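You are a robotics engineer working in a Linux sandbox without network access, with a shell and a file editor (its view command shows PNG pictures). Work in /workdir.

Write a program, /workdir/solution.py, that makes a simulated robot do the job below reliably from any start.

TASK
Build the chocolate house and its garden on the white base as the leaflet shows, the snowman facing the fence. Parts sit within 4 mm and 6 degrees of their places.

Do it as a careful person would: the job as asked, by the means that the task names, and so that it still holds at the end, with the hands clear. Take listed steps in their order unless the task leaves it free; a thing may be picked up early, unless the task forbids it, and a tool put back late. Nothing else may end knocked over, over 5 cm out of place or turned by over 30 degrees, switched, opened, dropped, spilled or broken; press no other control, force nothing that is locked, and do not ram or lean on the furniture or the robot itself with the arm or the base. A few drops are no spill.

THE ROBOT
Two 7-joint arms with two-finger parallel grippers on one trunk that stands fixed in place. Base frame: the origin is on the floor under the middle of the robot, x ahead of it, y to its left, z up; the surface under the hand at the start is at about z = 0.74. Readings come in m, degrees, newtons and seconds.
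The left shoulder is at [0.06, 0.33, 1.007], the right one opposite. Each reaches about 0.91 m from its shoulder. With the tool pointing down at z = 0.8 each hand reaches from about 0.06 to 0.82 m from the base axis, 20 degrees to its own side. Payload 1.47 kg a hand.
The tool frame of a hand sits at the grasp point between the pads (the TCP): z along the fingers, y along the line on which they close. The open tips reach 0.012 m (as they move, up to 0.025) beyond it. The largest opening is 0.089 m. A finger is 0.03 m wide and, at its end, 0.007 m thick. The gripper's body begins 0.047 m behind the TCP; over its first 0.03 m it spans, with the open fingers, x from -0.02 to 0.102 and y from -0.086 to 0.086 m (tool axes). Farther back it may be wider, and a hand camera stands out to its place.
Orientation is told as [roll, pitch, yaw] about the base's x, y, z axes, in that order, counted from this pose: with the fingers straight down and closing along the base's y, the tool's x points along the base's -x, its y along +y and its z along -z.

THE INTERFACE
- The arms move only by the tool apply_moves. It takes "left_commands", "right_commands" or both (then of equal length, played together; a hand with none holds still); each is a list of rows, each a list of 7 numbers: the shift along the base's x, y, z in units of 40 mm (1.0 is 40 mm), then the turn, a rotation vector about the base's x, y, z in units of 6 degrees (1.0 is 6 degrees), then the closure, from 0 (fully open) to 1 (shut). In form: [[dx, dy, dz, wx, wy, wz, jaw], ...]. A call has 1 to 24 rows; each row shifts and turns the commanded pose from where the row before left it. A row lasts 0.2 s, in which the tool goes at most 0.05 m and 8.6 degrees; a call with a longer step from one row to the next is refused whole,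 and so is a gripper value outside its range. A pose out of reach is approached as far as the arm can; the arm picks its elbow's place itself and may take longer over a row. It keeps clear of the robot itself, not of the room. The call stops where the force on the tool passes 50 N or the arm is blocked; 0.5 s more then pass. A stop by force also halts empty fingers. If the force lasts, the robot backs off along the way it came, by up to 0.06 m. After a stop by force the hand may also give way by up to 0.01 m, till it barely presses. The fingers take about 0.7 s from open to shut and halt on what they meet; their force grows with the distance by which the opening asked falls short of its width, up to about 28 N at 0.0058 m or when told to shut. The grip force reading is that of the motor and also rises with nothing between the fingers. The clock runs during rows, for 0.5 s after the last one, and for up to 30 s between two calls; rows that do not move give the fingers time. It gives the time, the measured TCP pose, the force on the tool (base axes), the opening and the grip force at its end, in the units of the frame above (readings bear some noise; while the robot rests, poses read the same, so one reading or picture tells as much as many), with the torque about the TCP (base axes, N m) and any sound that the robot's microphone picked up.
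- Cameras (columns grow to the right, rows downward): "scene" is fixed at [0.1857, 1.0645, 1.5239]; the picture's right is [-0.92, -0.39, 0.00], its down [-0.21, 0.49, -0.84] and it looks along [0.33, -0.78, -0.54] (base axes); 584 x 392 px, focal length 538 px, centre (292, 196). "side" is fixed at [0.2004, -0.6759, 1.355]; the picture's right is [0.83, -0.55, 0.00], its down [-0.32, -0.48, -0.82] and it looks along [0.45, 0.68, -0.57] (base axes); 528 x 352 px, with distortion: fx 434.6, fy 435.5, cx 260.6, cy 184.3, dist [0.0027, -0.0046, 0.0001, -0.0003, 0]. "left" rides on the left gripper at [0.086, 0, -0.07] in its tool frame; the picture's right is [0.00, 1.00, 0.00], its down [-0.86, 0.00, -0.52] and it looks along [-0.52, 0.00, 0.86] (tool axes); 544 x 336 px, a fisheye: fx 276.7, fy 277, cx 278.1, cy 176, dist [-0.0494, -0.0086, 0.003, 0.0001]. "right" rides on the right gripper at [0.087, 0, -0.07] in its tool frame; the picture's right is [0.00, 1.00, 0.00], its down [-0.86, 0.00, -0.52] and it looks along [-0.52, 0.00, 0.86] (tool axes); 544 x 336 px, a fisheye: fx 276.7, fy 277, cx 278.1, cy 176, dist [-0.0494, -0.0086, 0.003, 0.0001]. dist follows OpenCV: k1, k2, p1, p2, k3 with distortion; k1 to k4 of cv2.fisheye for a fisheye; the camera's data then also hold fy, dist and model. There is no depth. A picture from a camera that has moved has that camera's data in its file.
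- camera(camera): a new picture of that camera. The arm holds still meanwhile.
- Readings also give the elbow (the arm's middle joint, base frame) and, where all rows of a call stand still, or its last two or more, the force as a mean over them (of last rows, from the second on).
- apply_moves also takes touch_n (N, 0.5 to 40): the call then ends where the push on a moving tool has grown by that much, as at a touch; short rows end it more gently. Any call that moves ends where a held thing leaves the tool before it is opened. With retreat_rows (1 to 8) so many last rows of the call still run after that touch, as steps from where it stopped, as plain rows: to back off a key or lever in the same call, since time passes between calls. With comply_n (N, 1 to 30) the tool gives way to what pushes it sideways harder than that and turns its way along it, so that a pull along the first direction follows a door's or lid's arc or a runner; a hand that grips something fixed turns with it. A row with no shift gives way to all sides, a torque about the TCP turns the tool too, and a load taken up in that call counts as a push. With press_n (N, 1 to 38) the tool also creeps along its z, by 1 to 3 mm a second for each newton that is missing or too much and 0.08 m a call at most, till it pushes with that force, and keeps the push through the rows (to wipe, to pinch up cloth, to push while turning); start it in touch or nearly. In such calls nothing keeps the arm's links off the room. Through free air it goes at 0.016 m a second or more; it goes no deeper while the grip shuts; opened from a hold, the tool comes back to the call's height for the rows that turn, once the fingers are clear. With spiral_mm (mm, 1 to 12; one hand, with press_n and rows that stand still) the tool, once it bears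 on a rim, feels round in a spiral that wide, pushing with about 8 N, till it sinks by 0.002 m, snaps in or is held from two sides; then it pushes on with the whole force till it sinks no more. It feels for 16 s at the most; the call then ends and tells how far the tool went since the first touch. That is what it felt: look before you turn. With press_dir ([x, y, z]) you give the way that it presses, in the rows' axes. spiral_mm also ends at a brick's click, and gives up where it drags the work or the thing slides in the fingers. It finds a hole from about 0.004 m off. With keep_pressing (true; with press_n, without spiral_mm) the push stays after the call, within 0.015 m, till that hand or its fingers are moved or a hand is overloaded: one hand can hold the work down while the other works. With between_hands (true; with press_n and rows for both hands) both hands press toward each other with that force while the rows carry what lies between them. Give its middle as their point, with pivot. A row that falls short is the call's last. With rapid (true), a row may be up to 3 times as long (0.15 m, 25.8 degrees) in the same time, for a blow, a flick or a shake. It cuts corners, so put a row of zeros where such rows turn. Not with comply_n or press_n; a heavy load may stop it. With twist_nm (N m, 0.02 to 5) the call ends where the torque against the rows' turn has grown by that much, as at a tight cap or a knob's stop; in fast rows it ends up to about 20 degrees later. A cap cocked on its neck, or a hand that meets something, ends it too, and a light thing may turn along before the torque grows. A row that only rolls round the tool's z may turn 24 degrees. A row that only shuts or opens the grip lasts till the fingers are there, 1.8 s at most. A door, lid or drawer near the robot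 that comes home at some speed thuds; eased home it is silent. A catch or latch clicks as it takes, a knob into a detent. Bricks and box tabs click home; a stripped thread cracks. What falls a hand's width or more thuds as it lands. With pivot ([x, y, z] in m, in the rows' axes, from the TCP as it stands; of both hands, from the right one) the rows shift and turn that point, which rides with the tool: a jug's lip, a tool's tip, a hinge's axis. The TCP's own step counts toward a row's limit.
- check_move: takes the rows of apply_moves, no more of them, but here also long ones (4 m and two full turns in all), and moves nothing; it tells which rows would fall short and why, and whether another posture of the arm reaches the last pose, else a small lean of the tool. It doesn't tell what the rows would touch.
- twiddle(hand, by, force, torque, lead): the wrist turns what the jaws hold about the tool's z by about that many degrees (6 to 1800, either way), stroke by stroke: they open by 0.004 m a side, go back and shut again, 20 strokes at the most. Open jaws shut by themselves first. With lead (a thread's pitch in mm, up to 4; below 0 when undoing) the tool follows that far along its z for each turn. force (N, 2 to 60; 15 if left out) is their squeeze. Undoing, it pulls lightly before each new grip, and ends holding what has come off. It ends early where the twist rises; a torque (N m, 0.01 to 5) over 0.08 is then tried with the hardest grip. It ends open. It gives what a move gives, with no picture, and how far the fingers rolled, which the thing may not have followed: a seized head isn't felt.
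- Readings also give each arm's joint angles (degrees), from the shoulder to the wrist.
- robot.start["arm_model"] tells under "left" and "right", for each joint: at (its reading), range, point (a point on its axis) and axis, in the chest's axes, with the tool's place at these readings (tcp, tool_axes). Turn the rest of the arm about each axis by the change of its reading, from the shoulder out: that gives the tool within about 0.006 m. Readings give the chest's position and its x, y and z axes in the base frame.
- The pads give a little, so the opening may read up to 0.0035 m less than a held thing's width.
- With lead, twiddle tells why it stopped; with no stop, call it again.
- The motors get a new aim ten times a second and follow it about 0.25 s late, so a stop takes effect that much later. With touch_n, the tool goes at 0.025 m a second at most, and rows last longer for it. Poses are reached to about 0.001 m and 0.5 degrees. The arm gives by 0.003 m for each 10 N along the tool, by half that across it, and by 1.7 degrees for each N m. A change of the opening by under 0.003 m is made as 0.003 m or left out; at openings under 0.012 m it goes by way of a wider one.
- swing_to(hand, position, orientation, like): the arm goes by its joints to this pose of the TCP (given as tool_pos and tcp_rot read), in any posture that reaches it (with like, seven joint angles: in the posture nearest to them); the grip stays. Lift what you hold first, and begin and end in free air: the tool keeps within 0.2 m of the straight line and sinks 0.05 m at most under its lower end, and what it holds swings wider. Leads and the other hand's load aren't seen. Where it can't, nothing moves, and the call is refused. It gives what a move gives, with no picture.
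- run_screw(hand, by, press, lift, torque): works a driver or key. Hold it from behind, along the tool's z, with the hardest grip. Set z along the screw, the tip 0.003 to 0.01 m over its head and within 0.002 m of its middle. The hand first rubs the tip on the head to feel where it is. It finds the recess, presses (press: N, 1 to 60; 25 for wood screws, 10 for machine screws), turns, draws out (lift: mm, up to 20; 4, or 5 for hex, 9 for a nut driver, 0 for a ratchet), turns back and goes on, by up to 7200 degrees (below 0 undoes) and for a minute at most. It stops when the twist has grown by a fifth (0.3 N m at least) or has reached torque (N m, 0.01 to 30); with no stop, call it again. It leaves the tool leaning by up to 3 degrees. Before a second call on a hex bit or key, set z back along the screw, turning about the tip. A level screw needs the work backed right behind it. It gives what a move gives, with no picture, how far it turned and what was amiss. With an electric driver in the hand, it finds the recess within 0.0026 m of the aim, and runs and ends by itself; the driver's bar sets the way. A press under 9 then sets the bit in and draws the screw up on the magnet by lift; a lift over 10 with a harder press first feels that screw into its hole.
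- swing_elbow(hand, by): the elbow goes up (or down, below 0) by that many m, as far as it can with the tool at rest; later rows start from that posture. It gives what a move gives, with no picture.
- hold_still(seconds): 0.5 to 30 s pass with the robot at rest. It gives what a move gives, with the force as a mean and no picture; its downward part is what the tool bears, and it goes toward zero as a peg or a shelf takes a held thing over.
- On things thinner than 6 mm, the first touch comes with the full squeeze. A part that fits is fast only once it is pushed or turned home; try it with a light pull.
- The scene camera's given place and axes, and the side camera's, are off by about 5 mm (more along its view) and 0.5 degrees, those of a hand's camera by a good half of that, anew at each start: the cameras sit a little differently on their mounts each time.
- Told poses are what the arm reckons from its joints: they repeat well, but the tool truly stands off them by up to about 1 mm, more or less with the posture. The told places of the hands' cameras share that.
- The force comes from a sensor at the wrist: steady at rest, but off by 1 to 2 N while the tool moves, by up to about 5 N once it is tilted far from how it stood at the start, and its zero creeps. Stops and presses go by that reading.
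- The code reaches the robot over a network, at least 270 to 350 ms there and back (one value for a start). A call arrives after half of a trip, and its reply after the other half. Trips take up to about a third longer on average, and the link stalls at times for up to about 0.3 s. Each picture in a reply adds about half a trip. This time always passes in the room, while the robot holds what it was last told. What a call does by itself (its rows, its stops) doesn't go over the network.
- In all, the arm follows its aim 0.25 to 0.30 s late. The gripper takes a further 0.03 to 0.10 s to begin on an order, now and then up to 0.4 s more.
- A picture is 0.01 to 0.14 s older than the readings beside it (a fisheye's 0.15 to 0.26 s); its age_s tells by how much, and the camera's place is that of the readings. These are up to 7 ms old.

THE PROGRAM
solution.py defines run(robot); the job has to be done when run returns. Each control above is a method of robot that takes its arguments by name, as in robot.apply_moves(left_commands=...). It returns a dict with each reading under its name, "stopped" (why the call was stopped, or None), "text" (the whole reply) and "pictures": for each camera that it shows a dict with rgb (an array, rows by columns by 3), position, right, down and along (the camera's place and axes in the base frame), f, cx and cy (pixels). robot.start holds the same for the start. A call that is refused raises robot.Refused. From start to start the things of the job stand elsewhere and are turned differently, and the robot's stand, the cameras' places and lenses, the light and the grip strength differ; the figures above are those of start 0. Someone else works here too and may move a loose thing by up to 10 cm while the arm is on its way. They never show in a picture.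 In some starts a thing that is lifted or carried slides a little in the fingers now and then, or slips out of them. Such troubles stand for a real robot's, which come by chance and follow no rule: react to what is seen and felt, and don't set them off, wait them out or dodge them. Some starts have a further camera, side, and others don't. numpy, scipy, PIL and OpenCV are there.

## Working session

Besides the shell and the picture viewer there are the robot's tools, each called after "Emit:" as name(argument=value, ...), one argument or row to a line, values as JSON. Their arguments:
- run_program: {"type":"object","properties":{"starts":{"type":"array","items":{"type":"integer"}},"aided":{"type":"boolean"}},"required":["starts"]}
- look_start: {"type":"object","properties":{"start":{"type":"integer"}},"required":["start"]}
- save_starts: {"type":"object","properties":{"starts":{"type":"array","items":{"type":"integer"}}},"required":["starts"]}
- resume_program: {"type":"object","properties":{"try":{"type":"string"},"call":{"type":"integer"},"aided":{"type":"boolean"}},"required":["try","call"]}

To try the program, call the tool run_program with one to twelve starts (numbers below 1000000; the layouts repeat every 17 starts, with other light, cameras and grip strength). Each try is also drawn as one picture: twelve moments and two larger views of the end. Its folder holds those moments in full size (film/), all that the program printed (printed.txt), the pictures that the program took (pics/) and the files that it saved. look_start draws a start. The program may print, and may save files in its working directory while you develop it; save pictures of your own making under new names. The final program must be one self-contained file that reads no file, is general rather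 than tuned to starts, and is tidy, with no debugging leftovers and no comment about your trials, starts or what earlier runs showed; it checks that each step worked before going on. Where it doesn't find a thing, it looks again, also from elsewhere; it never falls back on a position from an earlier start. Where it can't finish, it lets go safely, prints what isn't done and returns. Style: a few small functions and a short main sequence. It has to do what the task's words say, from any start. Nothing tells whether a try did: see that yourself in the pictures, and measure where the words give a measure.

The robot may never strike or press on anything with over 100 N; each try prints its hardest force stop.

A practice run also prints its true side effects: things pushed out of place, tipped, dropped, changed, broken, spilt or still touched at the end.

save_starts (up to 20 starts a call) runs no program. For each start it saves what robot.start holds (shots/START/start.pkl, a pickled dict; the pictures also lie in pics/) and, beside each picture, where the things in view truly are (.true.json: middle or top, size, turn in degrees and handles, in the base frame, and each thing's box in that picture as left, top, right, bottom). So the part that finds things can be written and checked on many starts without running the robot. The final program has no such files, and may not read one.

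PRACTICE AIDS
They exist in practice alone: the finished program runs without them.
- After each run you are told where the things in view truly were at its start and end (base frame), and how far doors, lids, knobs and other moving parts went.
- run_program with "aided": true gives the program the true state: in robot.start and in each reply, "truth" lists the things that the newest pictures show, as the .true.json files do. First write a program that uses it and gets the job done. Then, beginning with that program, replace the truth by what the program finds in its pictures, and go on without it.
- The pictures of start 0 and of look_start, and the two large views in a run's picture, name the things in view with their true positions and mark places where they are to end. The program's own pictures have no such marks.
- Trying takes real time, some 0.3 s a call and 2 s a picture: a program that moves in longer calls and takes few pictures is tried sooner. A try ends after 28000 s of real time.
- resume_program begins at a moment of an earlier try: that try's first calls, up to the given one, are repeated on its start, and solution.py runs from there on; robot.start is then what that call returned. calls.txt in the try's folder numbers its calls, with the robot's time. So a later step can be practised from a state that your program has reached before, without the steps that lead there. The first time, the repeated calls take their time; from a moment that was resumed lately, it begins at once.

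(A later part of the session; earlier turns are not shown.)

Emit:
run_program(
  starts=[37,38,39,40,41,42,43,44,45,46,47,48],
)

```text
start 37: the program ran to its end; ended at 1686 s after 753 calls; force stops 0; side effects: none; picture: runs/025_start37/film.png
truly, at the start (base frame, m): snow base middle [0.443, 0.152, 0.748], turned -7.0 degrees; gable wall middle [0.753, 0.353, 0.796], turned -90.0 degrees; gable wall middle [0.711, 0.353, 0.796], turned -90.0 degrees; side wall middle [0.669, 0.353, 0.776], turned -90.0 degrees; side wall middle [0.627, 0.353, 0.776], turned -90.0 degrees; door slab middle [0.585, 0.354, 0.774], turned -90.0 degrees; fir tree middle [0.645, -0.114, 0.79], turned -107.0 degrees; fir tree middle [0.617, -0.203, 0.79], turned -107.0 degrees; fence panel middle [0.603, -0.1, 0.766], turned -107.0 degrees; fence panel middle [0.575, -0.19, 0.766], turned -107.0 degrees; roof slab middle [0.744, 0.041, 0.755], turned 178.0 degrees; candy stick middle [0.561, -0.061, 0.776], turned -107.0 degrees; roof slab middle [0.71, 0.197, 0.755], turned -167.0 degrees; candy stick middle [0.547, -0.105, 0.776], turned -107.0 degrees; wafer roll middle [0.483, -0.112, 0.762], turned -17.0 degrees; snowman body middle [0.492, -0.29, 0.759], turned -4.0 degrees
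truly, at the end (base frame, m): snow base middle [0.443, 0.151, 0.748], turned -7.0 degrees; gable wall middle [0.44, 0.127, 0.796], turned -7.0 degrees; gable wall middle [0.452, 0.22, 0.796], turned -7.0 degrees; side wall middle [0.4, 0.179, 0.776], turned 83.0 degrees; side wall middle [0.492, 0.168, 0.776], turned 83.0 degrees; door slab middle [0.439, 0.117, 0.774], turned 173.0 degrees; fir tree middle [0.549, 0.183, 0.79], turned 173.0 degrees; fir tree middle [0.348, 0.208, 0.79], turned 173.0 degrees; fence panel middle [0.513, 0.068, 0.766], turned -7.0 degrees; fence panel middle [0.355, 0.088, 0.766], turned 173.0 degrees; roof slab middle [0.482, 0.17, 0.835], turned -7.0 degrees; candy stick middle [0.408, 0.081, 0.776], turned 37.0 degrees; roof slab middle [0.41, 0.178, 0.835], turned 173.0 degrees; candy stick middle [0.46, 0.075, 0.776], turned 68.0 degrees; wafer roll middle [0.446, 0.174, 0.854], turned 173.0 degrees; snowman body middle [0.536, 0.115, 0.766], turned 68.0 degrees
ableL3 ableL1 wallL1 wallL1 doorL1 ^roofL1 roofR1 
  DROP-roof-lift o roofL1 o aferL1 treeR1 
  DROP-tree-lift o treeL3 o bodyR1 headR1 tickL1 tickR1 enceR1 
  DROP-ence-lift o enceL1 o
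calls 753 pics 180 sim 1686 real 3568 cpu 201

start 38: the program ran to its end; ended at 1965 s after 872 calls; force stops 0; side effects: none; picture: runs/025_start38/film.png
truly, at the start (base frame, m): snow base middle [0.541, 0.009, 0.748], turned 154.0 degrees; gable wall middle [0.763, 0.268, 0.796], turned -83.0 degrees; gable wall middle [0.721, 0.263, 0.796], turned -83.0 degrees; side wall middle [0.68, 0.258, 0.776], turned -83.0 degrees; side wall middle [0.638, 0.253, 0.776], turned -83.0 degrees; door slab middle [0.596, 0.249, 0.774], turned -83.0 degrees; fir tree middle [0.615, -0.211, 0.79], turned -89.0 degrees; fir tree middle [0.616, -0.305, 0.79], turned -89.0 degrees; fence panel middle [0.571, -0.212, 0.766], turned -89.0 degrees; fence panel middle [0.572, -0.306, 0.766], turned -89.0 degrees; roof slab middle [0.767, -0.054, 0.755], turned -174.0 degrees; candy stick middle [0.519, -0.188, 0.776], turned -89.0 degrees; roof slab middle [0.759, 0.094, 0.755], turned -176.0 degrees; candy stick middle [0.519, -0.234, 0.776], turned -89.0 degrees; wafer roll middle [0.461, -0.261, 0.762], turned 1.0 degrees; snowman body middle [0.662, -0.442, 0.759], turned 44.0 degrees
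truly, at the end (base frame, m): snow base middle [0.541, 0.009, 0.748], turned 154.0 degrees; gable wall middle [0.552, 0.031, 0.796], turned 154.0 degrees; gable wall middle [0.511, -0.052, 0.796], turned -26.0 degrees; side wall middle [0.573, -0.031, 0.776], turned -116.0 degrees; side wall middle [0.49, 0.01, 0.776], turned -116.0 degrees; door slab middle [0.557, 0.04, 0.774], turned -26.0 degrees; fir tree middle [0.43, 0.014, 0.79], turned 154.0 degrees; fir tree middle [0.612, -0.076, 0.79], turned -26.0 degrees; fence panel middle [0.645, 0.041, 0.766], turned 154.0 degrees; fence panel middle [0.502, 0.111, 0.766], turned -26.0 degrees; roof slab middle [0.499, 0.004, 0.835], turned 154.0 degrees; candy stick middle [0.597, 0.064, 0.776], turned 154.0 degrees; roof slab middle [0.563, -0.028, 0.835], turned -26.0 degrees; candy stick middle [0.55, 0.087, 0.776], turned -162.0 degrees; wafer roll middle [0.531, -0.011, 0.854], turned 154.0 degrees; snowman body middle [0.465, 0.075, 0.766], turned -72.0 degrees
ableL3 ableL1 wallL1 wallL1 doorL1 
  DROP-roof-swing o ^roofL1 roofR1 o roofR1 aferR1 treeR1 
  DROP-tree-swing o treeR1 o 
  DROP-body-descent o o ^bodyR1 bodyR1 o headR1 tickL1 tickR1 enceR1 enceR1 o
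calls 872 pics 203 sim 1965 real 3952 cpu 241

start 39: the program ran to its end; ended at 1732 s after 779 calls; force stops 0; side effects: none; picture: runs/025_start39/film.png
truly, at the start (base frame, m): snow base middle [0.4, 0.122, 0.748], turned 4.0 degrees; gable wall middle [0.677, 0.394, 0.796], turned -80.0 degrees; gable wall middle [0.636, 0.386, 0.796], turned -80.0 degrees; side wall middle [0.594, 0.379, 0.776], turned -80.0 degrees; side wall middle [0.553, 0.372, 0.776], turned -80.0 degrees; door slab middle [0.512, 0.364, 0.774], turned -80.0 degrees; fir tree middle [0.649, -0.118, 0.79], turned -90.0 degrees; fir tree middle [0.649, -0.212, 0.79], turned -90.0 degrees; fence panel middle [0.605, -0.118, 0.766], turned -90.0 degrees; fence panel middle [0.605, -0.212, 0.766], turned -90.0 degrees; roof slab middle [0.66, 0.015, 0.755], turned -173.0 degrees; candy stick middle [0.553, -0.093, 0.776], turned -90.0 degrees; roof slab middle [0.696, 0.207, 0.755], turned -170.0 degrees; candy stick middle [0.553, -0.139, 0.776], turned -90.0 degrees; wafer roll middle [0.495, -0.165, 0.762], turned 0.0 degrees; snowman body middle [0.387, -0.048, 0.759], turned 117.0 degrees
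truly, at the end (base frame, m): snow base middle [0.4, 0.122, 0.748], turned 4.0 degrees; gable wall middle [0.402, 0.097, 0.796], turned -176.0 degrees; gable wall middle [0.396, 0.191, 0.796], turned -176.0 degrees; side wall middle [0.445, 0.147, 0.776], turned 94.0 degrees; side wall middle [0.352, 0.141, 0.776], turned -86.0 degrees; door slab middle [0.403, 0.088, 0.774], turned -176.0 degrees; fir tree middle [0.296, 0.16, 0.79], turned 4.0 degrees; fir tree middle [0.498, 0.174, 0.79], turned 4.0 degrees; fence panel middle [0.325, 0.042, 0.766], turned -176.0 degrees; fence panel middle [0.485, 0.054, 0.766], turned 4.0 degrees; roof slab middle [0.363, 0.141, 0.835], turned -176.0 degrees; candy stick middle [0.38, 0.047, 0.776], turned 56.0 degrees; roof slab middle [0.435, 0.147, 0.835], turned 4.0 degrees; candy stick middle [0.432, 0.051, 0.776], turned 79.0 degrees; wafer roll middle [0.399, 0.143, 0.854], turned -176.0 degrees; snowman body middle [0.499, 0.104, 0.766], turned -11.0 degrees
ableL1 ableL1 wallL3 wallL1 doorL1 
  DROP-roof-lift o ^roofL1 roofR1 o roofL1 
  DROP-afer-descent o o treeR1 treeR3 bodyL1 
  DROP-head-swing o ^headL1 headL1 o tickR1 tickR1 enceR1 enceR1 o
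calls 779 pics 187 sim 1731 real 3595 cpu 211

start 40: the program ran to its end; ended at 1625 s after 759 calls; force stops 0; side effects: none; picture: runs/025_start40/film.png
truly, at the start (base frame, m): snow base middle [0.496, -0.001, 0.748], turned 28.0 degrees; gable wall middle [0.576, 0.283, 0.796], turned -84.0 degrees; gable wall middle [0.535, 0.279, 0.796], turned -84.0 degrees; side wall middle [0.493, 0.275, 0.776], turned -84.0 degrees; side wall middle [0.451, 0.27, 0.776], turned -84.0 degrees; door slab middle [0.409, 0.266, 0.774], turned -84.0 degrees; fir tree middle [0.639, -0.224, 0.79], turned -91.0 degrees; fir tree middle [0.637, -0.318, 0.79], turned -91.0 degrees; fence panel middle [0.595, -0.223, 0.766], turned -91.0 degrees; fence panel middle [0.593, -0.317, 0.766], turned -91.0 degrees; roof slab middle [0.73, -0.072, 0.755], turned -179.0 degrees; candy stick middle [0.544, -0.197, 0.776], turned -91.0 degrees; roof slab middle [0.721, 0.08, 0.755], turned -172.0 degrees; candy stick middle [0.543, -0.243, 0.776], turned -91.0 degrees; wafer roll middle [0.484, -0.268, 0.762], turned -1.0 degrees; snowman body middle [0.581, -0.423, 0.759], turned -38.0 degrees
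truly, at the end (base frame, m): snow base middle [0.496, -0.002, 0.748], turned 28.0 degrees; gable wall middle [0.507, -0.023, 0.796], turned 28.0 degrees; gable wall middle [0.464, 0.059, 0.796], turned -152.0 degrees; side wall middle [0.444, -0.004, 0.776], turned 118.0 degrees; side wall middle [0.526, 0.04, 0.776], turned -62.0 degrees; door slab middle [0.512, -0.032, 0.774], turned -152.0 degrees; fir tree middle [0.386, -0.01, 0.79], turned -152.0 degrees; fir tree middle [0.564, 0.086, 0.79], turned -152.0 degrees; fence panel middle [0.601, -0.029, 0.766], turned 28.0 degrees; fence panel middle [0.46, -0.105, 0.766], turned 27.0 degrees; roof slab middle [0.517, 0.035, 0.835], turned 28.0 degrees; candy stick middle [0.508, -0.08, 0.776], turned 105.0 degrees; roof slab middle [0.453, 0.002, 0.835], turned -152.0 degrees; candy stick middle [0.554, -0.054, 0.776], turned 73.0 degrees; wafer roll middle [0.485, 0.018, 0.854], turned 28.0 degrees; snowman body middle [0.594, 0.022, 0.766], turned -174.0 degrees
ableL1 ableL1 wallL1 wallL1 doorL1 roofL1 ^roofR1 roofL1 aferR1 
  DROP-tree-lift o treeR4 o 
  DROP-tree-swing o treeR1 o bodyR1 headR1 
  DROP-tick-lift o tickR1 o tickR1 enceR1 enceR1 o
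calls 759 pics 181 sim 1625 real 3470 cpu 195

start 41: the program ran to its end; ended at 1502 s after 635 calls; force stops 0; side effects: none; picture: runs/025_start41/film.png
truly, at the start (base frame, m): snow base middle [0.455, 0.027, 0.748], turned 12.0 degrees; gable wall middle [0.529, 0.34, 0.796], turned -53.0 degrees; gable wall middle [0.495, 0.315, 0.796], turned -53.0 degrees; side wall middle [0.462, 0.29, 0.776], turned -53.0 degrees; side wall middle [0.428, 0.264, 0.776], turned -53.0 degrees; door slab middle [0.395, 0.239, 0.774], turned -53.0 degrees; fir tree middle [0.649, -0.168, 0.79], turned -90.0 degrees; fir tree middle [0.649, -0.262, 0.79], turned -90.0 degrees; fence panel middle [0.605, -0.168, 0.766], turned -90.0 degrees; fence panel middle [0.605, -0.262, 0.766], turned -90.0 degrees; roof slab middle [0.714, -0.005, 0.755], turned 176.0 degrees; candy stick middle [0.553, -0.143, 0.776], turned -90.0 degrees; roof slab middle [0.697, 0.173, 0.755], turned -163.0 degrees; candy stick middle [0.553, -0.189, 0.776], turned -90.0 degrees; wafer roll middle [0.495, -0.215, 0.762], turned 0.0 degrees; snowman body middle [0.41, -0.141, 0.759], turned -56.0 degrees
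truly, at the end (base frame, m): snow base middle [0.455, 0.027, 0.748], turned 12.0 degrees; gable wall middle [0.44, 0.094, 0.796], turned -168.0 degrees; gable wall middle [0.46, 0.003, 0.796], turned -167.0 degrees; side wall middle [0.405, 0.038, 0.776], turned 102.0 degrees; side wall middle [0.496, 0.058, 0.776], turned -78.0 degrees; door slab middle [0.463, -0.007, 0.774], turned -167.0 degrees; fir tree middle [0.649, -0.168, 0.79], turned -90.0 degrees; fir tree middle [0.649, -0.262, 0.79], turned -90.0 degrees; fence panel middle [0.605, -0.168, 0.766], turned -90.0 degrees; fence panel middle [0.605, -0.262, 0.766], turned -90.0 degrees; roof slab middle [0.714, -0.006, 0.755], turned 177.0 degrees; candy stick middle [0.553, -0.143, 0.776], turned -90.0 degrees; roof slab middle [0.71, 0.114, 0.757], turned -67.0 degrees; candy stick middle [0.553, -0.189, 0.776], turned -90.0 degrees; wafer roll middle [0.495, -0.215, 0.762], turned 0.0 degrees; snowman body middle [0.41, -0.141, 0.759], turned -56.0 degrees
Stopped: the roof would not go into its place.
Not in place: roof, roof, wafer, tree, tree, snowman's body, snowman's head, candy stick, candy stick, fence, fence
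o ableL1 ableL1 wallL3 wallL2 doorL1 
  DROP-roof-swing o o <739 pick: roof wasn't caught> <775 pick: roof wasn't caught> <813 pick: roof wasn't caught> <851 pick: roof wasn't caught> <887 pick: roof wasn't caught> <923 pick: roof wasn't caught> <959 pick: roof wasn't caught> <995 pick: roof wasn't caught> <1030 pick: roof wasn't caught> <1067 pick: roof wasn't caught> <1101 pick: roof wasn't caught> <1137 pick: roof wasn't caught> <1173 pick: roof wasn't caught> <1209 pick: roof wasn't caught> <1245 pick: roof wasn't caught> <1281 pick: roof wasn't caught> <1316 pick: roof wasn't caught> <1350 pick: roof wasn't caught> <1385 pick: roof wasn't caught> <1423 pick: roof wasn't caught> <1458 pick: roof wasn't caught> <1494 pick: roof wasn't caught> <1494 build: roof would not go into its place>
calls 635 pics 120 sim 1502 real 3223 cpu 279

start 42: the program ran to its end; ended at 1736 s after 771 calls; force stops 0; side effects: none; picture: runs/025_start42/film.png
truly, at the start (base frame, m): snow base middle [0.498, 0.077, 0.748], turned 6.0 degrees; gable wall middle [0.575, 0.283, 0.796], turned -100.0 degrees; gable wall middle [0.534, 0.29, 0.796], turned -100.0 degrees; side wall middle [0.492, 0.297, 0.776], turned -100.0 degrees; side wall middle [0.451, 0.304, 0.776], turned -100.0 degrees; door slab middle [0.41, 0.311, 0.774], turned -100.0 degrees; fir tree middle [0.705, -0.156, 0.79], turned -92.0 degrees; fir tree middle [0.703, -0.25, 0.79], turned -92.0 degrees; fence panel middle [0.661, -0.155, 0.766], turned -92.0 degrees; fence panel middle [0.659, -0.249, 0.766], turned -92.0 degrees; roof slab middle [0.717, -0.017, 0.755], turned -180.0 degrees; candy stick middle [0.61, -0.128, 0.776], turned -92.0 degrees; roof slab middle [0.717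, 0.136, 0.755], turned 177.0 degrees; candy stick middle [0.609, -0.174, 0.776], turned -92.0 degrees; wafer roll middle [0.55, -0.199, 0.762], turned -2.0 degrees; snowman body middle [0.561, -0.353, 0.759], turned 1.0 degrees
truly, at the end (base frame, m): snow base middle [0.499, 0.077, 0.748], turned 6.0 degrees; gable wall middle [0.502, 0.053, 0.796], turned -174.0 degrees; gable wall middle [0.491, 0.145, 0.796], turned -174.0 degrees; side wall middle [0.45, 0.093, 0.776], turned -83.0 degrees; side wall middle [0.542, 0.103, 0.776], turned -84.0 degrees; door slab middle [0.503, 0.043, 0.774], turned -174.0 degrees; fir tree middle [0.393, 0.11, 0.79], turned 6.0 degrees; fir tree middle [0.594, 0.133, 0.79], turned -174.0 degrees; fence panel middle [0.586, 0.012, 0.766], turned 7.0 degrees; fence panel middle [0.428, -0.006, 0.766], turned 7.0 degrees; roof slab middle [0.461, 0.093, 0.835], turned -174.0 degrees; candy stick middle [0.481, 0.0, 0.776], turned 51.0 degrees; roof slab middle [0.532, 0.103, 0.835], turned 6.0 degrees; candy stick middle [0.533, 0.007, 0.776], turned 82.0 degrees; wafer roll middle [0.496, 0.099, 0.854], turned 6.0 degrees; snowman body middle [0.598, 0.063, 0.766], turned -9.0 degrees
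o ableL3 ableL1 wallL1 wallL1 doorL1 
  DROP-roof-lift o roofL1 o roofR1 aferR1 treeR1 treeR1 bodyR1 headR1 tickR1 tickR1 
  DROP-ence-descent o o 
  DROP-ence-swing o o enceL4 o
calls 771 pics 187 sim 1736 real 3697 cpu 216

start 43: the program ran to its end; ended at 1754 s after 729 calls; force stops 0; side effects: none; picture: runs/025_start43/film.png
truly, at the start (base frame, m): snow base middle [0.445, -0.016, 0.748], turned -161.0 degrees; gable wall middle [0.643, 0.276, 0.796], turned -88.0 degrees; gable wall middle [0.601, 0.275, 0.796], turned -88.0 degrees; side wall middle [0.559, 0.274, 0.776], turned -88.0 degrees; side wall middle [0.517, 0.272, 0.776], turned -88.0 degrees; door slab middle [0.475, 0.271, 0.774], turned -88.0 degrees; fir tree middle [0.649, -0.218, 0.79], turned -90.0 degrees; fir tree middle [0.649, -0.312, 0.79], turned -90.0 degrees; fence panel middle [0.605, -0.218, 0.766], turned -90.0 degrees; fence panel middle [0.605, -0.312, 0.766], turned -90.0 degrees; roof slab middle [0.683, -0.055, 0.755], turned -158.0 degrees; candy stick middle [0.553, -0.193, 0.776], turned -90.0 degrees; roof slab middle [0.694, 0.098, 0.755], turned 171.0 degrees; candy stick middle [0.553, -0.239, 0.776], turned -90.0 degrees; wafer roll middle [0.495, -0.265, 0.762], turned 0.0 degrees; snowman body middle [0.538, -0.439, 0.759], turned -147.0 degrees
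truly, at the end (base frame, m): snow base middle [0.445, -0.016, 0.748], turned -161.0 degrees; gable wall middle [0.437, 0.009, 0.796], turned 18.0 degrees; gable wall middle [0.466, -0.08, 0.796], turned 19.0 degrees; side wall middle [0.496, -0.022, 0.776], turned -72.0 degrees; side wall middle [0.408, -0.051, 0.776], turned 108.0 degrees; door slab middle [0.434, 0.017, 0.774], turned -160.0 degrees; fir tree middle [0.65, -0.219, 0.79], turned -90.0 degrees; fir tree middle [0.65, -0.313, 0.79], turned -90.0 degrees; fence panel middle [0.606, -0.219, 0.766], turned -90.0 degrees; fence panel middle [0.606, -0.313, 0.766], turned -90.0 degrees; roof slab middle [0.522, -0.187, 0.768], turned -3.0 degrees; candy stick middle [0.557, -0.195, 0.776], turned -89.0 degrees; roof slab middle [0.416, -0.044, 0.835], turned -162.0 degrees; candy stick middle [0.555, -0.24, 0.776], turned -90.0 degrees; wafer roll middle [0.496, -0.314, 0.762], turned 177.0 degrees; snowman body middle [0.538, -0.439, 0.759], turned -147.0 degrees
Stopped: the roof would not go into its place.
Not in place: roof, wafer, tree, tree, snowman's body, snowman's head, candy stick, candy stick, fence, fence
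ableL1 ableL1 wallL1 wallL1 doorR1 roofL1 
  DROP-roof-swing o o o <918 pick: roof wasn't caught> <953 pick: roof wasn't caught> <988 pick: roof wasn't caught> <1022 pick: roof wasn't caught> <1061 pick: roof wasn't caught> <1096 pick: roof wasn't caught> <1128 pick: roof wasn't caught> <1159 pick: roof wasn't caught> <1194 pick: roof wasn't caught> <1225 pick: roof wasn't caught> <1260 pick: roof wasn't caught> <1298 pick: roof wasn't caught> <1333 pick: roof wasn't caught> <1372 pick: roof wasn't caught> <1411 pick: roof wasn't caught> <1450 pick: roof wasn't caught> <1489 pick: roof wasn't caught> <1523 pick: roof wasn't caught> <1555 pick: roof wasn't caught> <1583 approach: roof lost> o <1717 pick: roof wasn't caught> <1748 pick: roof wasn't caught> <1748 build: roof would not go into its place>
calls 729 pics 154 sim 1754 real 3478 cpu 255

start 44: the program ran to its end; ended at 1989 s after 895 calls; force stops 0; side effects: none; picture: runs/025_start44/film.png
truly, at the start (base frame, m): snow base middle [0.416, 0.094, 0.748], turned -155.0 degrees; gable wall middle [0.539, 0.326, 0.796], turned -96.0 degrees; gable wall middle [0.497, 0.33, 0.796], turned -96.0 degrees; side wall middle [0.456, 0.334, 0.776], turned -96.0 degrees; side wall middle [0.414, 0.338, 0.776], turned -96.0 degrees; door slab middle [0.372, 0.343, 0.774], turned -96.0 degrees; fir tree middle [0.649, -0.118, 0.79], turned -90.0 degrees; fir tree middle [0.649, -0.212, 0.79], turned -90.0 degrees; fence panel middle [0.605, -0.118, 0.766], turned -90.0 degrees; fence panel middle [0.605, -0.212, 0.766], turned -90.0 degrees; roof slab middle [0.669, 0.03, 0.755], turned -180.0 degrees; candy stick middle [0.553, -0.093, 0.776], turned -90.0 degrees; roof slab middle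 [0.66, 0.294, 0.755], turned 36.0 degrees; candy stick middle [0.553, -0.139, 0.776], turned -90.0 degrees; wafer roll middle [0.495, -0.165, 0.762], turned 0.0 degrees; snowman body middle [0.372, -0.219, 0.759], turned -86.0 degrees
truly, at the end (base frame, m): snow base middle [0.416, 0.094, 0.748], turned -155.0 degrees; gable wall middle [0.445, 0.032, 0.796], turned 25.0 degrees; gable wall middle [0.405, 0.116, 0.796], turned 25.0 degrees; side wall middle [0.383, 0.055, 0.776], turned -65.0 degrees; side wall middle [0.467, 0.094, 0.776], turned 115.0 degrees; door slab middle [0.401, 0.125, 0.774], turned 25.0 degrees; fir tree middle [0.344, 0.01, 0.79], turned -155.0 degrees; fir tree middle [0.526, 0.097, 0.79], turned 26.0 degrees; fence panel middle [0.312, 0.127, 0.766], turned 25.0 degrees; fence panel middle [0.457, 0.195, 0.766], turned 25.0 degrees; roof slab middle [0.458, 0.09, 0.835], turned 25.0 degrees; candy stick middle [0.361, 0.151, 0.776], turned -80.0 degrees; roof slab middle [0.393, 0.059, 0.835], turned -155.0 degrees; candy stick middle [0.408, 0.172, 0.776], turned -110.0 degrees; wafer roll middle [0.425, 0.075, 0.854], turned -166.0 degrees; snowman body middle [0.317, 0.075, 0.766], turned -169.0 degrees
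ableL1 ableL1 wallL1 wallL1 doorL1 
  DROP-roof-swing o roofL1 o roofL1 aferL1 treeR4 treeR1 <1011 line: snowman's body lost> o <1075 approach: snowman's body lost> o o 
  DROP-body-swing o o ^bodyL1 bodyL1 o headR1 tickR1 tickR1 
  DROP-ence-lift o enceR4 o enceR3 o
calls 895 pics 212 sim 1988 real 4207 cpu 257

start 45: the program ran to its end; ended at 1768 s after 815 calls; force stops 0; side effects: none; picture: runs/025_start45/film.png
truly, at the start (base frame, m): snow base middle [0.608, 0.012, 0.748], turned -85.0 degrees; gable wall middle [0.646, 0.248, 0.796], turned -98.0 degrees; gable wall middle [0.605, 0.254, 0.796], turned -98.0 degrees; side wall middle [0.563, 0.259, 0.776], turned -98.0 degrees; side wall middle [0.521, 0.265, 0.776], turned -98.0 degrees; door slab middle [0.48, 0.271, 0.774], turned -98.0 degrees; fir tree middle [0.648, -0.22, 0.79], turned -76.0 degrees; fir tree middle [0.67, -0.311, 0.79], turned -76.0 degrees; fence panel middle [0.605, -0.231, 0.766], turned -76.0 degrees; fence panel middle [0.628, -0.322, 0.766], turned -76.0 degrees; roof slab middle [0.77, -0.075, 0.755], turned -180.0 degrees; candy stick middle [0.548, -0.219, 0.776], turned -76.0 degrees; roof slab middle [0.769, 0.087, 0.755], turned -179.0 degrees; candy stick middle [0.56, -0.264, 0.776], turned -76.0 degrees; wafer roll middle [0.509, -0.303, 0.762], turned 14.0 degrees; snowman body middle [0.744, -0.332, 0.759], turned 173.0 degrees
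truly, at the end (base frame, m): snow base middle [0.608, 0.013, 0.748], turned -85.0 degrees; gable wall middle [0.676, 0.019, 0.796], turned 95.0 degrees; gable wall middle [0.583, 0.011, 0.796], turned -85.0 degrees; side wall middle [0.634, -0.032, 0.776], turned -175.0 degrees; side wall middle [0.625, 0.061, 0.776], turned 5.0 degrees; door slab middle [0.573, 0.009, 0.774], turned 95.0 degrees; fir tree middle [0.643, 0.117, 0.79], turned 95.0 degrees; fir tree middle [0.662, -0.083, 0.79], turned -85.0 degrees; fence panel middle [0.542, -0.074, 0.766], turned -85.0 degrees; fence panel middle [0.526, 0.086, 0.766], turned 95.0 degrees; roof slab middle [0.633, -0.021, 0.835], turned -85.0 degrees; candy stick middle [0.531, 0.032, 0.776], turned -175.0 degrees; roof slab middle [0.626, 0.051, 0.835], turned 95.0 degrees; candy stick middle [0.537, -0.02, 0.776], turned -160.0 degrees; wafer roll middle [0.63, 0.015, 0.854], turned -85.0 degrees; snowman body middle [0.592, -0.086, 0.766], turned -40.0 degrees
ableL1 ableL1 wallL1 wallL1 doorL1 roofL1 roofR1 aferR1 treeR1 
  DROP-tree-swing o treeR1 o 
  DROP-body-swing o o ^bodyR1 <1097 place: snowman's body lost> o ^bodyR1 bodyR1 o headR1 tickR1 tickR1 enceR1 o o enceR1 o
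calls 814 pics 192 sim 1768 real 3672 cpu 250

start 46: the program ran to its end; ended at 1927 s after 838 calls; force stops 0; side effects: none; picture: runs/025_start46/film.png
truly, at the start (base frame, m): snow base middle [0.441, 0.039, 0.748], turned -13.0 degrees; gable wall middle [0.714, 0.252, 0.796], turned -109.0 degrees; gable wall middle [0.674, 0.265, 0.796], turned -109.0 degrees; side wall middle [0.635, 0.278, 0.776], turned -109.0 degrees; side wall middle [0.595, 0.292, 0.776], turned -109.0 degrees; door slab middle [0.555, 0.305, 0.774], turned -109.0 degrees; fir tree middle [0.524, -0.176, 0.79], turned -82.0 degrees; fir tree middle [0.538, -0.269, 0.79], turned -82.0 degrees; fence panel middle [0.481, -0.182, 0.766], turned -82.0 degrees; fence panel middle [0.494, -0.275, 0.766], turned -82.0 degrees; roof slab middle [0.684, -0.155, 0.755], turned 168.0 degrees; candy stick middle [0.426, -0.165, 0.776], turned -82.0 degrees; roof slab middle [0.661, 0.088, 0.755], turned -179.0 degrees; candy stick middle [0.432, -0.21, 0.776], turned -82.0 degrees; wafer roll middle [0.378, -0.244, 0.762], turned 8.0 degrees; snowman body middle [0.599, -0.345, 0.759], turned 74.0 degrees
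truly, at the end (base frame, m): snow base middle [0.399, 0.093, 0.748], turned -13.0 degrees; gable wall middle [0.393, 0.069, 0.796], turned 168.0 degrees; gable wall middle [0.413, 0.16, 0.796], turned -13.0 degrees; side wall middle [0.449, 0.104, 0.776], turned 78.0 degrees; side wall middle [0.358, 0.124, 0.776], turned -103.0 degrees; door slab middle [0.391, 0.059, 0.774], turned 168.0 degrees; fir tree middle [0.31, 0.159, 0.79], turned 167.0 degrees; fir tree middle [0.507, 0.114, 0.79], turned -13.0 degrees; fence panel middle [0.305, 0.038, 0.766], turned -13.0 degrees; fence panel middle [0.46, 0.004, 0.766], turned 167.0 degrees; roof slab middle [0.438, 0.106, 0.835], turned -13.0 degrees; candy stick middle [0.358, 0.026, 0.776], turned -117.0 degrees; roof slab middle [0.368, 0.122, 0.835], turned 167.0 degrees; candy stick middle [0.408, 0.015, 0.776], turned 123.0 degrees; wafer roll middle [0.403, 0.114, 0.854], turned -13.0 degrees; cake box inner wall middle [0.343, -0.592, 0.741], turned to 0.0 degrees (shut 90.0, open 0.0)
truly, parts that move: cake box inner wall turns from 90 (shut) to 0 (open) degrees: 0 at the start, 0 to 0 on the way, 0 at the end
<38 calibrate: base lost> ableL1 ableL1 wallL1 wallL3 doorL1 ^roofL1 roofR1 
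  DROP-roof-swing o roofR1 o 
  DROP-afer-descent o o treeR1 treeR3 bodyR1 headR1 tickL1 tickL1 
  DROP-ence-swing o o _enceL1 ^enceL1 enceL2 o enceR1 o
calls 838 pics 202 sim 1927 real 3849 cpu 233

start 47: the program ran to its end; ended at 2019 s after 879 calls; force stops 0; side effects: none; picture: runs/025_start47/film.png
truly, at the start (base frame, m): snow base middle [0.592, 0.094, 0.748], turned -90.0 degrees; gable wall middle [0.633, 0.355, 0.796], turned -79.0 degrees; gable wall middle [0.592, 0.347, 0.796], turned -79.0 degrees; side wall middle [0.551, 0.339, 0.776], turned -79.0 degrees; side wall middle [0.51, 0.331, 0.776], turned -79.0 degrees; door slab middle [0.469, 0.323, 0.774], turned -79.0 degrees; fir tree middle [0.706, -0.125, 0.79], turned -88.0 degrees; fir tree middle [0.709, -0.219, 0.79], turned -88.0 degrees; fence panel middle [0.662, -0.127, 0.766], turned -88.0 degrees; fence panel middle [0.665, -0.221, 0.766], turned -88.0 degrees; roof slab middle [0.768, 0.013, 0.755], turned -174.0 degrees; candy stick middle [0.609, -0.103, 0.776], turned -88.0 degrees; roof slab middle [0.766, 0.271, 0.755], turned 169.0 degrees; candy stick middle [0.611, -0.149, 0.776], turned -88.0 degrees; wafer roll middle [0.553, -0.177, 0.762], turned 2.0 degrees; snowman body middle [0.432, -0.001, 0.759], turned 173.0 degrees
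truly, at the end (base frame, m): snow base middle [0.59, 0.095, 0.748], turned -91.0 degrees; gable wall middle [0.659, 0.094, 0.796], turned 89.0 degrees; gable wall middle [0.566, 0.096, 0.796], turned -90.0 degrees; side wall middle [0.613, 0.142, 0.776], turned 179.0 degrees; side wall middle [0.612, 0.049, 0.776], turned 179.0 degrees; door slab middle [0.556, 0.096, 0.774], turned 90.0 degrees; fir tree middle [0.636, 0.196, 0.79], turned -91.0 degrees; fir tree middle [0.634, -0.006, 0.79], turned -90.0 degrees; fence panel middle [0.662, -0.127, 0.766], turned -88.0 degrees; fence panel middle [0.665, -0.221, 0.766], turned -88.0 degrees; roof slab middle [0.612, 0.059, 0.835], turned -91.0 degrees; candy stick middle [0.609, -0.103, 0.776], turned -88.0 degrees; roof slab middle [0.614, 0.131, 0.835], turned 89.0 degrees; candy stick middle [0.611, -0.149, 0.776], turned -88.0 degrees; wafer roll middle [0.612, 0.095, 0.854], turned 89.0 degrees; snowman body middle [0.565, -0.001, 0.766], turned 66.0 degrees
Stopped: the snowman's head would not go into its place.
Not in place: snowman's head, candy stick, candy stick, fence, fence
o ableL1 ableL1 wallL1 wallL4 doorL1 roofR1 roofL1 aferL1 
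  DROP-tree-lift o o _treeR1 treeR1 o treeR1 bodyL1 <1292 check_hold: snowman's head lost> o o 
  DROP-head-swing o o ^headR1 <1668 line: snowman's head lost> o <1834 check_hold: snowman's head lost> o <1907 check_hold: snowman's head lost> o <2012 build: snowman's head would not go into its place>
calls 879 pics 205 sim 2018 real 3949 cpu 303

start 48: the program ran to its end; ended at 1539 s after 654 calls; force stops 0; side effects: none; picture: runs/025_start48/film.png
truly, at the start (base frame, m): snow base middle [0.579, 0.043, 0.748], turned -90.0 degrees; gable wall middle [0.63, 0.278, 0.796], turned -94.0 degrees; gable wall middle [0.588, 0.281, 0.796], turned -94.0 degrees; side wall middle [0.546, 0.285, 0.776], turned -94.0 degrees; side wall middle [0.505, 0.288, 0.776], turned -94.0 degrees; door slab middle [0.463, 0.291, 0.774], turned -94.0 degrees; fir tree middle [0.657, -0.203, 0.79], turned -94.0 degrees; fir tree middle [0.651, -0.297, 0.79], turned -94.0 degrees; fence panel middle [0.613, -0.2, 0.766], turned -94.0 degrees; fence panel middle [0.607, -0.294, 0.766], turned -94.0 degrees; roof slab middle [0.754, -0.095, 0.755], turned -166.0 degrees; candy stick middle [0.562, -0.172, 0.776], turned -94.0 degrees; roof slab middle [0.764, 0.192, 0.755], turned 1.0 degrees; candy stick middle [0.559, -0.218, 0.776], turned -94.0 degrees; wafer roll middle [0.5, -0.24, 0.762], turned -4.0 degrees; snowman body middle [0.407, 0.078, 0.759], turned 36.0 degrees
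truly, at the end (base frame, m): snow base middle [0.579, 0.044, 0.748], turned -90.0 degrees; gable wall middle [0.647, 0.044, 0.796], turned -90.0 degrees; gable wall middle [0.554, 0.044, 0.796], turned 90.0 degrees; side wall middle [0.601, -0.002, 0.776], turned 180.0 degrees; side wall middle [0.601, 0.09, 0.776], turned 180.0 degrees; door slab middle [0.544, 0.044, 0.774], turned 90.0 degrees; fir tree middle [0.657, -0.204, 0.79], turned -94.0 degrees; fir tree middle [0.651, -0.298, 0.79], turned -94.0 degrees; fence panel middle [0.613, -0.202, 0.766], turned -94.0 degrees; fence panel middle [0.607, -0.295, 0.766], turned -94.0 degrees; roof slab middle [0.725, -0.11, 0.752], turned 80.0 degrees; candy stick middle [0.563, -0.177, 0.776], turned -109.0 degrees; roof slab middle [0.764, 0.192, 0.755], turned 1.0 degrees; candy stick middle [0.56, -0.219, 0.776], turned -94.0 degrees; wafer roll middle [0.5, -0.241, 0.762], turned -4.0 degrees; snowman body middle [0.407, 0.078, 0.759], turned 36.0 degrees
Stopped: the roof would not go into its place.
Not in place: roof, roof, wafer, tree, tree, snowman's body, snowman's head, candy stick, candy stick, fence, fence
ableL1 ableL1 wallL1 wallL1 doorL1 
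  DROP-roof-swing o o drag <667 drag: roof lost> o <738 pick: roof wasn't caught> <770 pick: roof wasn't caught> <805 pick: roof wasn't caught> <837 pick: roof wasn't caught> <869 pick: roof wasn't caught> <901 pick: roof wasn't caught> <933 pick: roof wasn't caught> <965 pick: roof wasn't caught> <997 pick: roof wasn't caught> <1030 pick: roof wasn't caught> <1064 pick: roof wasn't caught> <1099 pick: roof wasn't caught> <1132 pick: roof wasn't caught> <1167 pick: roof wasn't caught> <1198 pick: roof wasn't caught> <1230 pick: roof wasn't caught> <1262 pick: roof wasn't caught> <1294 pick: roof wasn't caught> <1315 approach: roof lost> o o drag <1424 drag: roof lost> o drag <1494 drag: roof lost> o <1524 build: roof would not go into its place>
calls 654 pics 120 sim 1539 real 3137 cpu 234
```

```bash
cd /workdir; ls; ls dev; wc -l src/*.py; cat dev/lg; ls tries 2>/dev/null | tail -20
```

```text
__pycache__
dev
pics
runs
shots
solution.py
src
start0
v
ba.py
ba2.py
build.sh
cam.py
core.py
drop.py
e1.py
e2.py
e3.py
e4.py
e5.py
e6.py
e7.py
ed.py
hook.py
kin.py
lay.py
lg
lib0.py
limit.py
n_search.py
n_show.py
n_waf.py
py
show.py
src_013
src_018
src_019
src_020
src_021
src_022
src_024
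t_a.py
t_b.py
t_base.py
t_body.py
t_body2.py
t_c.py
t_col.py
t_dims.py
t_f0.py
t_face.py
t_fall.py
t_fall2.py
t_fall3.py
t_find.py
t_h.py
t_hand.py
t_init.py
t_l.py
t_l2.py
t_l3.py
t_l4.py
t_lie.py
t_lie2.py
t_m.py
t_marks.py
t_mem.py
t_p3.py
t_pin.py
t_plan.py
t_r.py
t_rack.py
t_roof.py
t_search.py
t_slide.py
t_syn.py
t_top.py
t_top2.py
t_tray.py
t_waf.py
t_z.py
tools.py
v1.py
v2.py
v3.py
v4.py
v5.py
x1.py
x2.py
x3.py
x4.py
x5.py
x6.py
x_garden.py
x_head.py
x_quick.py
  262 src/a_geometry.py
   73 src/b_kit.py
  435 src/c_vision.py
  236 src/d_arm.py
  134 src/e_parts.py
  212 src/f_scene.py
  177 src/g_plan.py
  278 src/h_job.py
 1807 total
#!/bin/bash
# lg run from to [fits]
f=/workdir/runs/$1/log.txt
awk -v a=$2 -v b=$3 '$1>=a && $1<=b' $f | { if [ -z "$4" ]; then grep -v "fit#"; else cat; fi; } | sed -e 's/  */ /g' -e 's/\[ /[/g' -e 's/ \]/]/g' -e 's/the commanded pose.*//' -e 's/stopped in //' | cut -c1-${W:-150}
```

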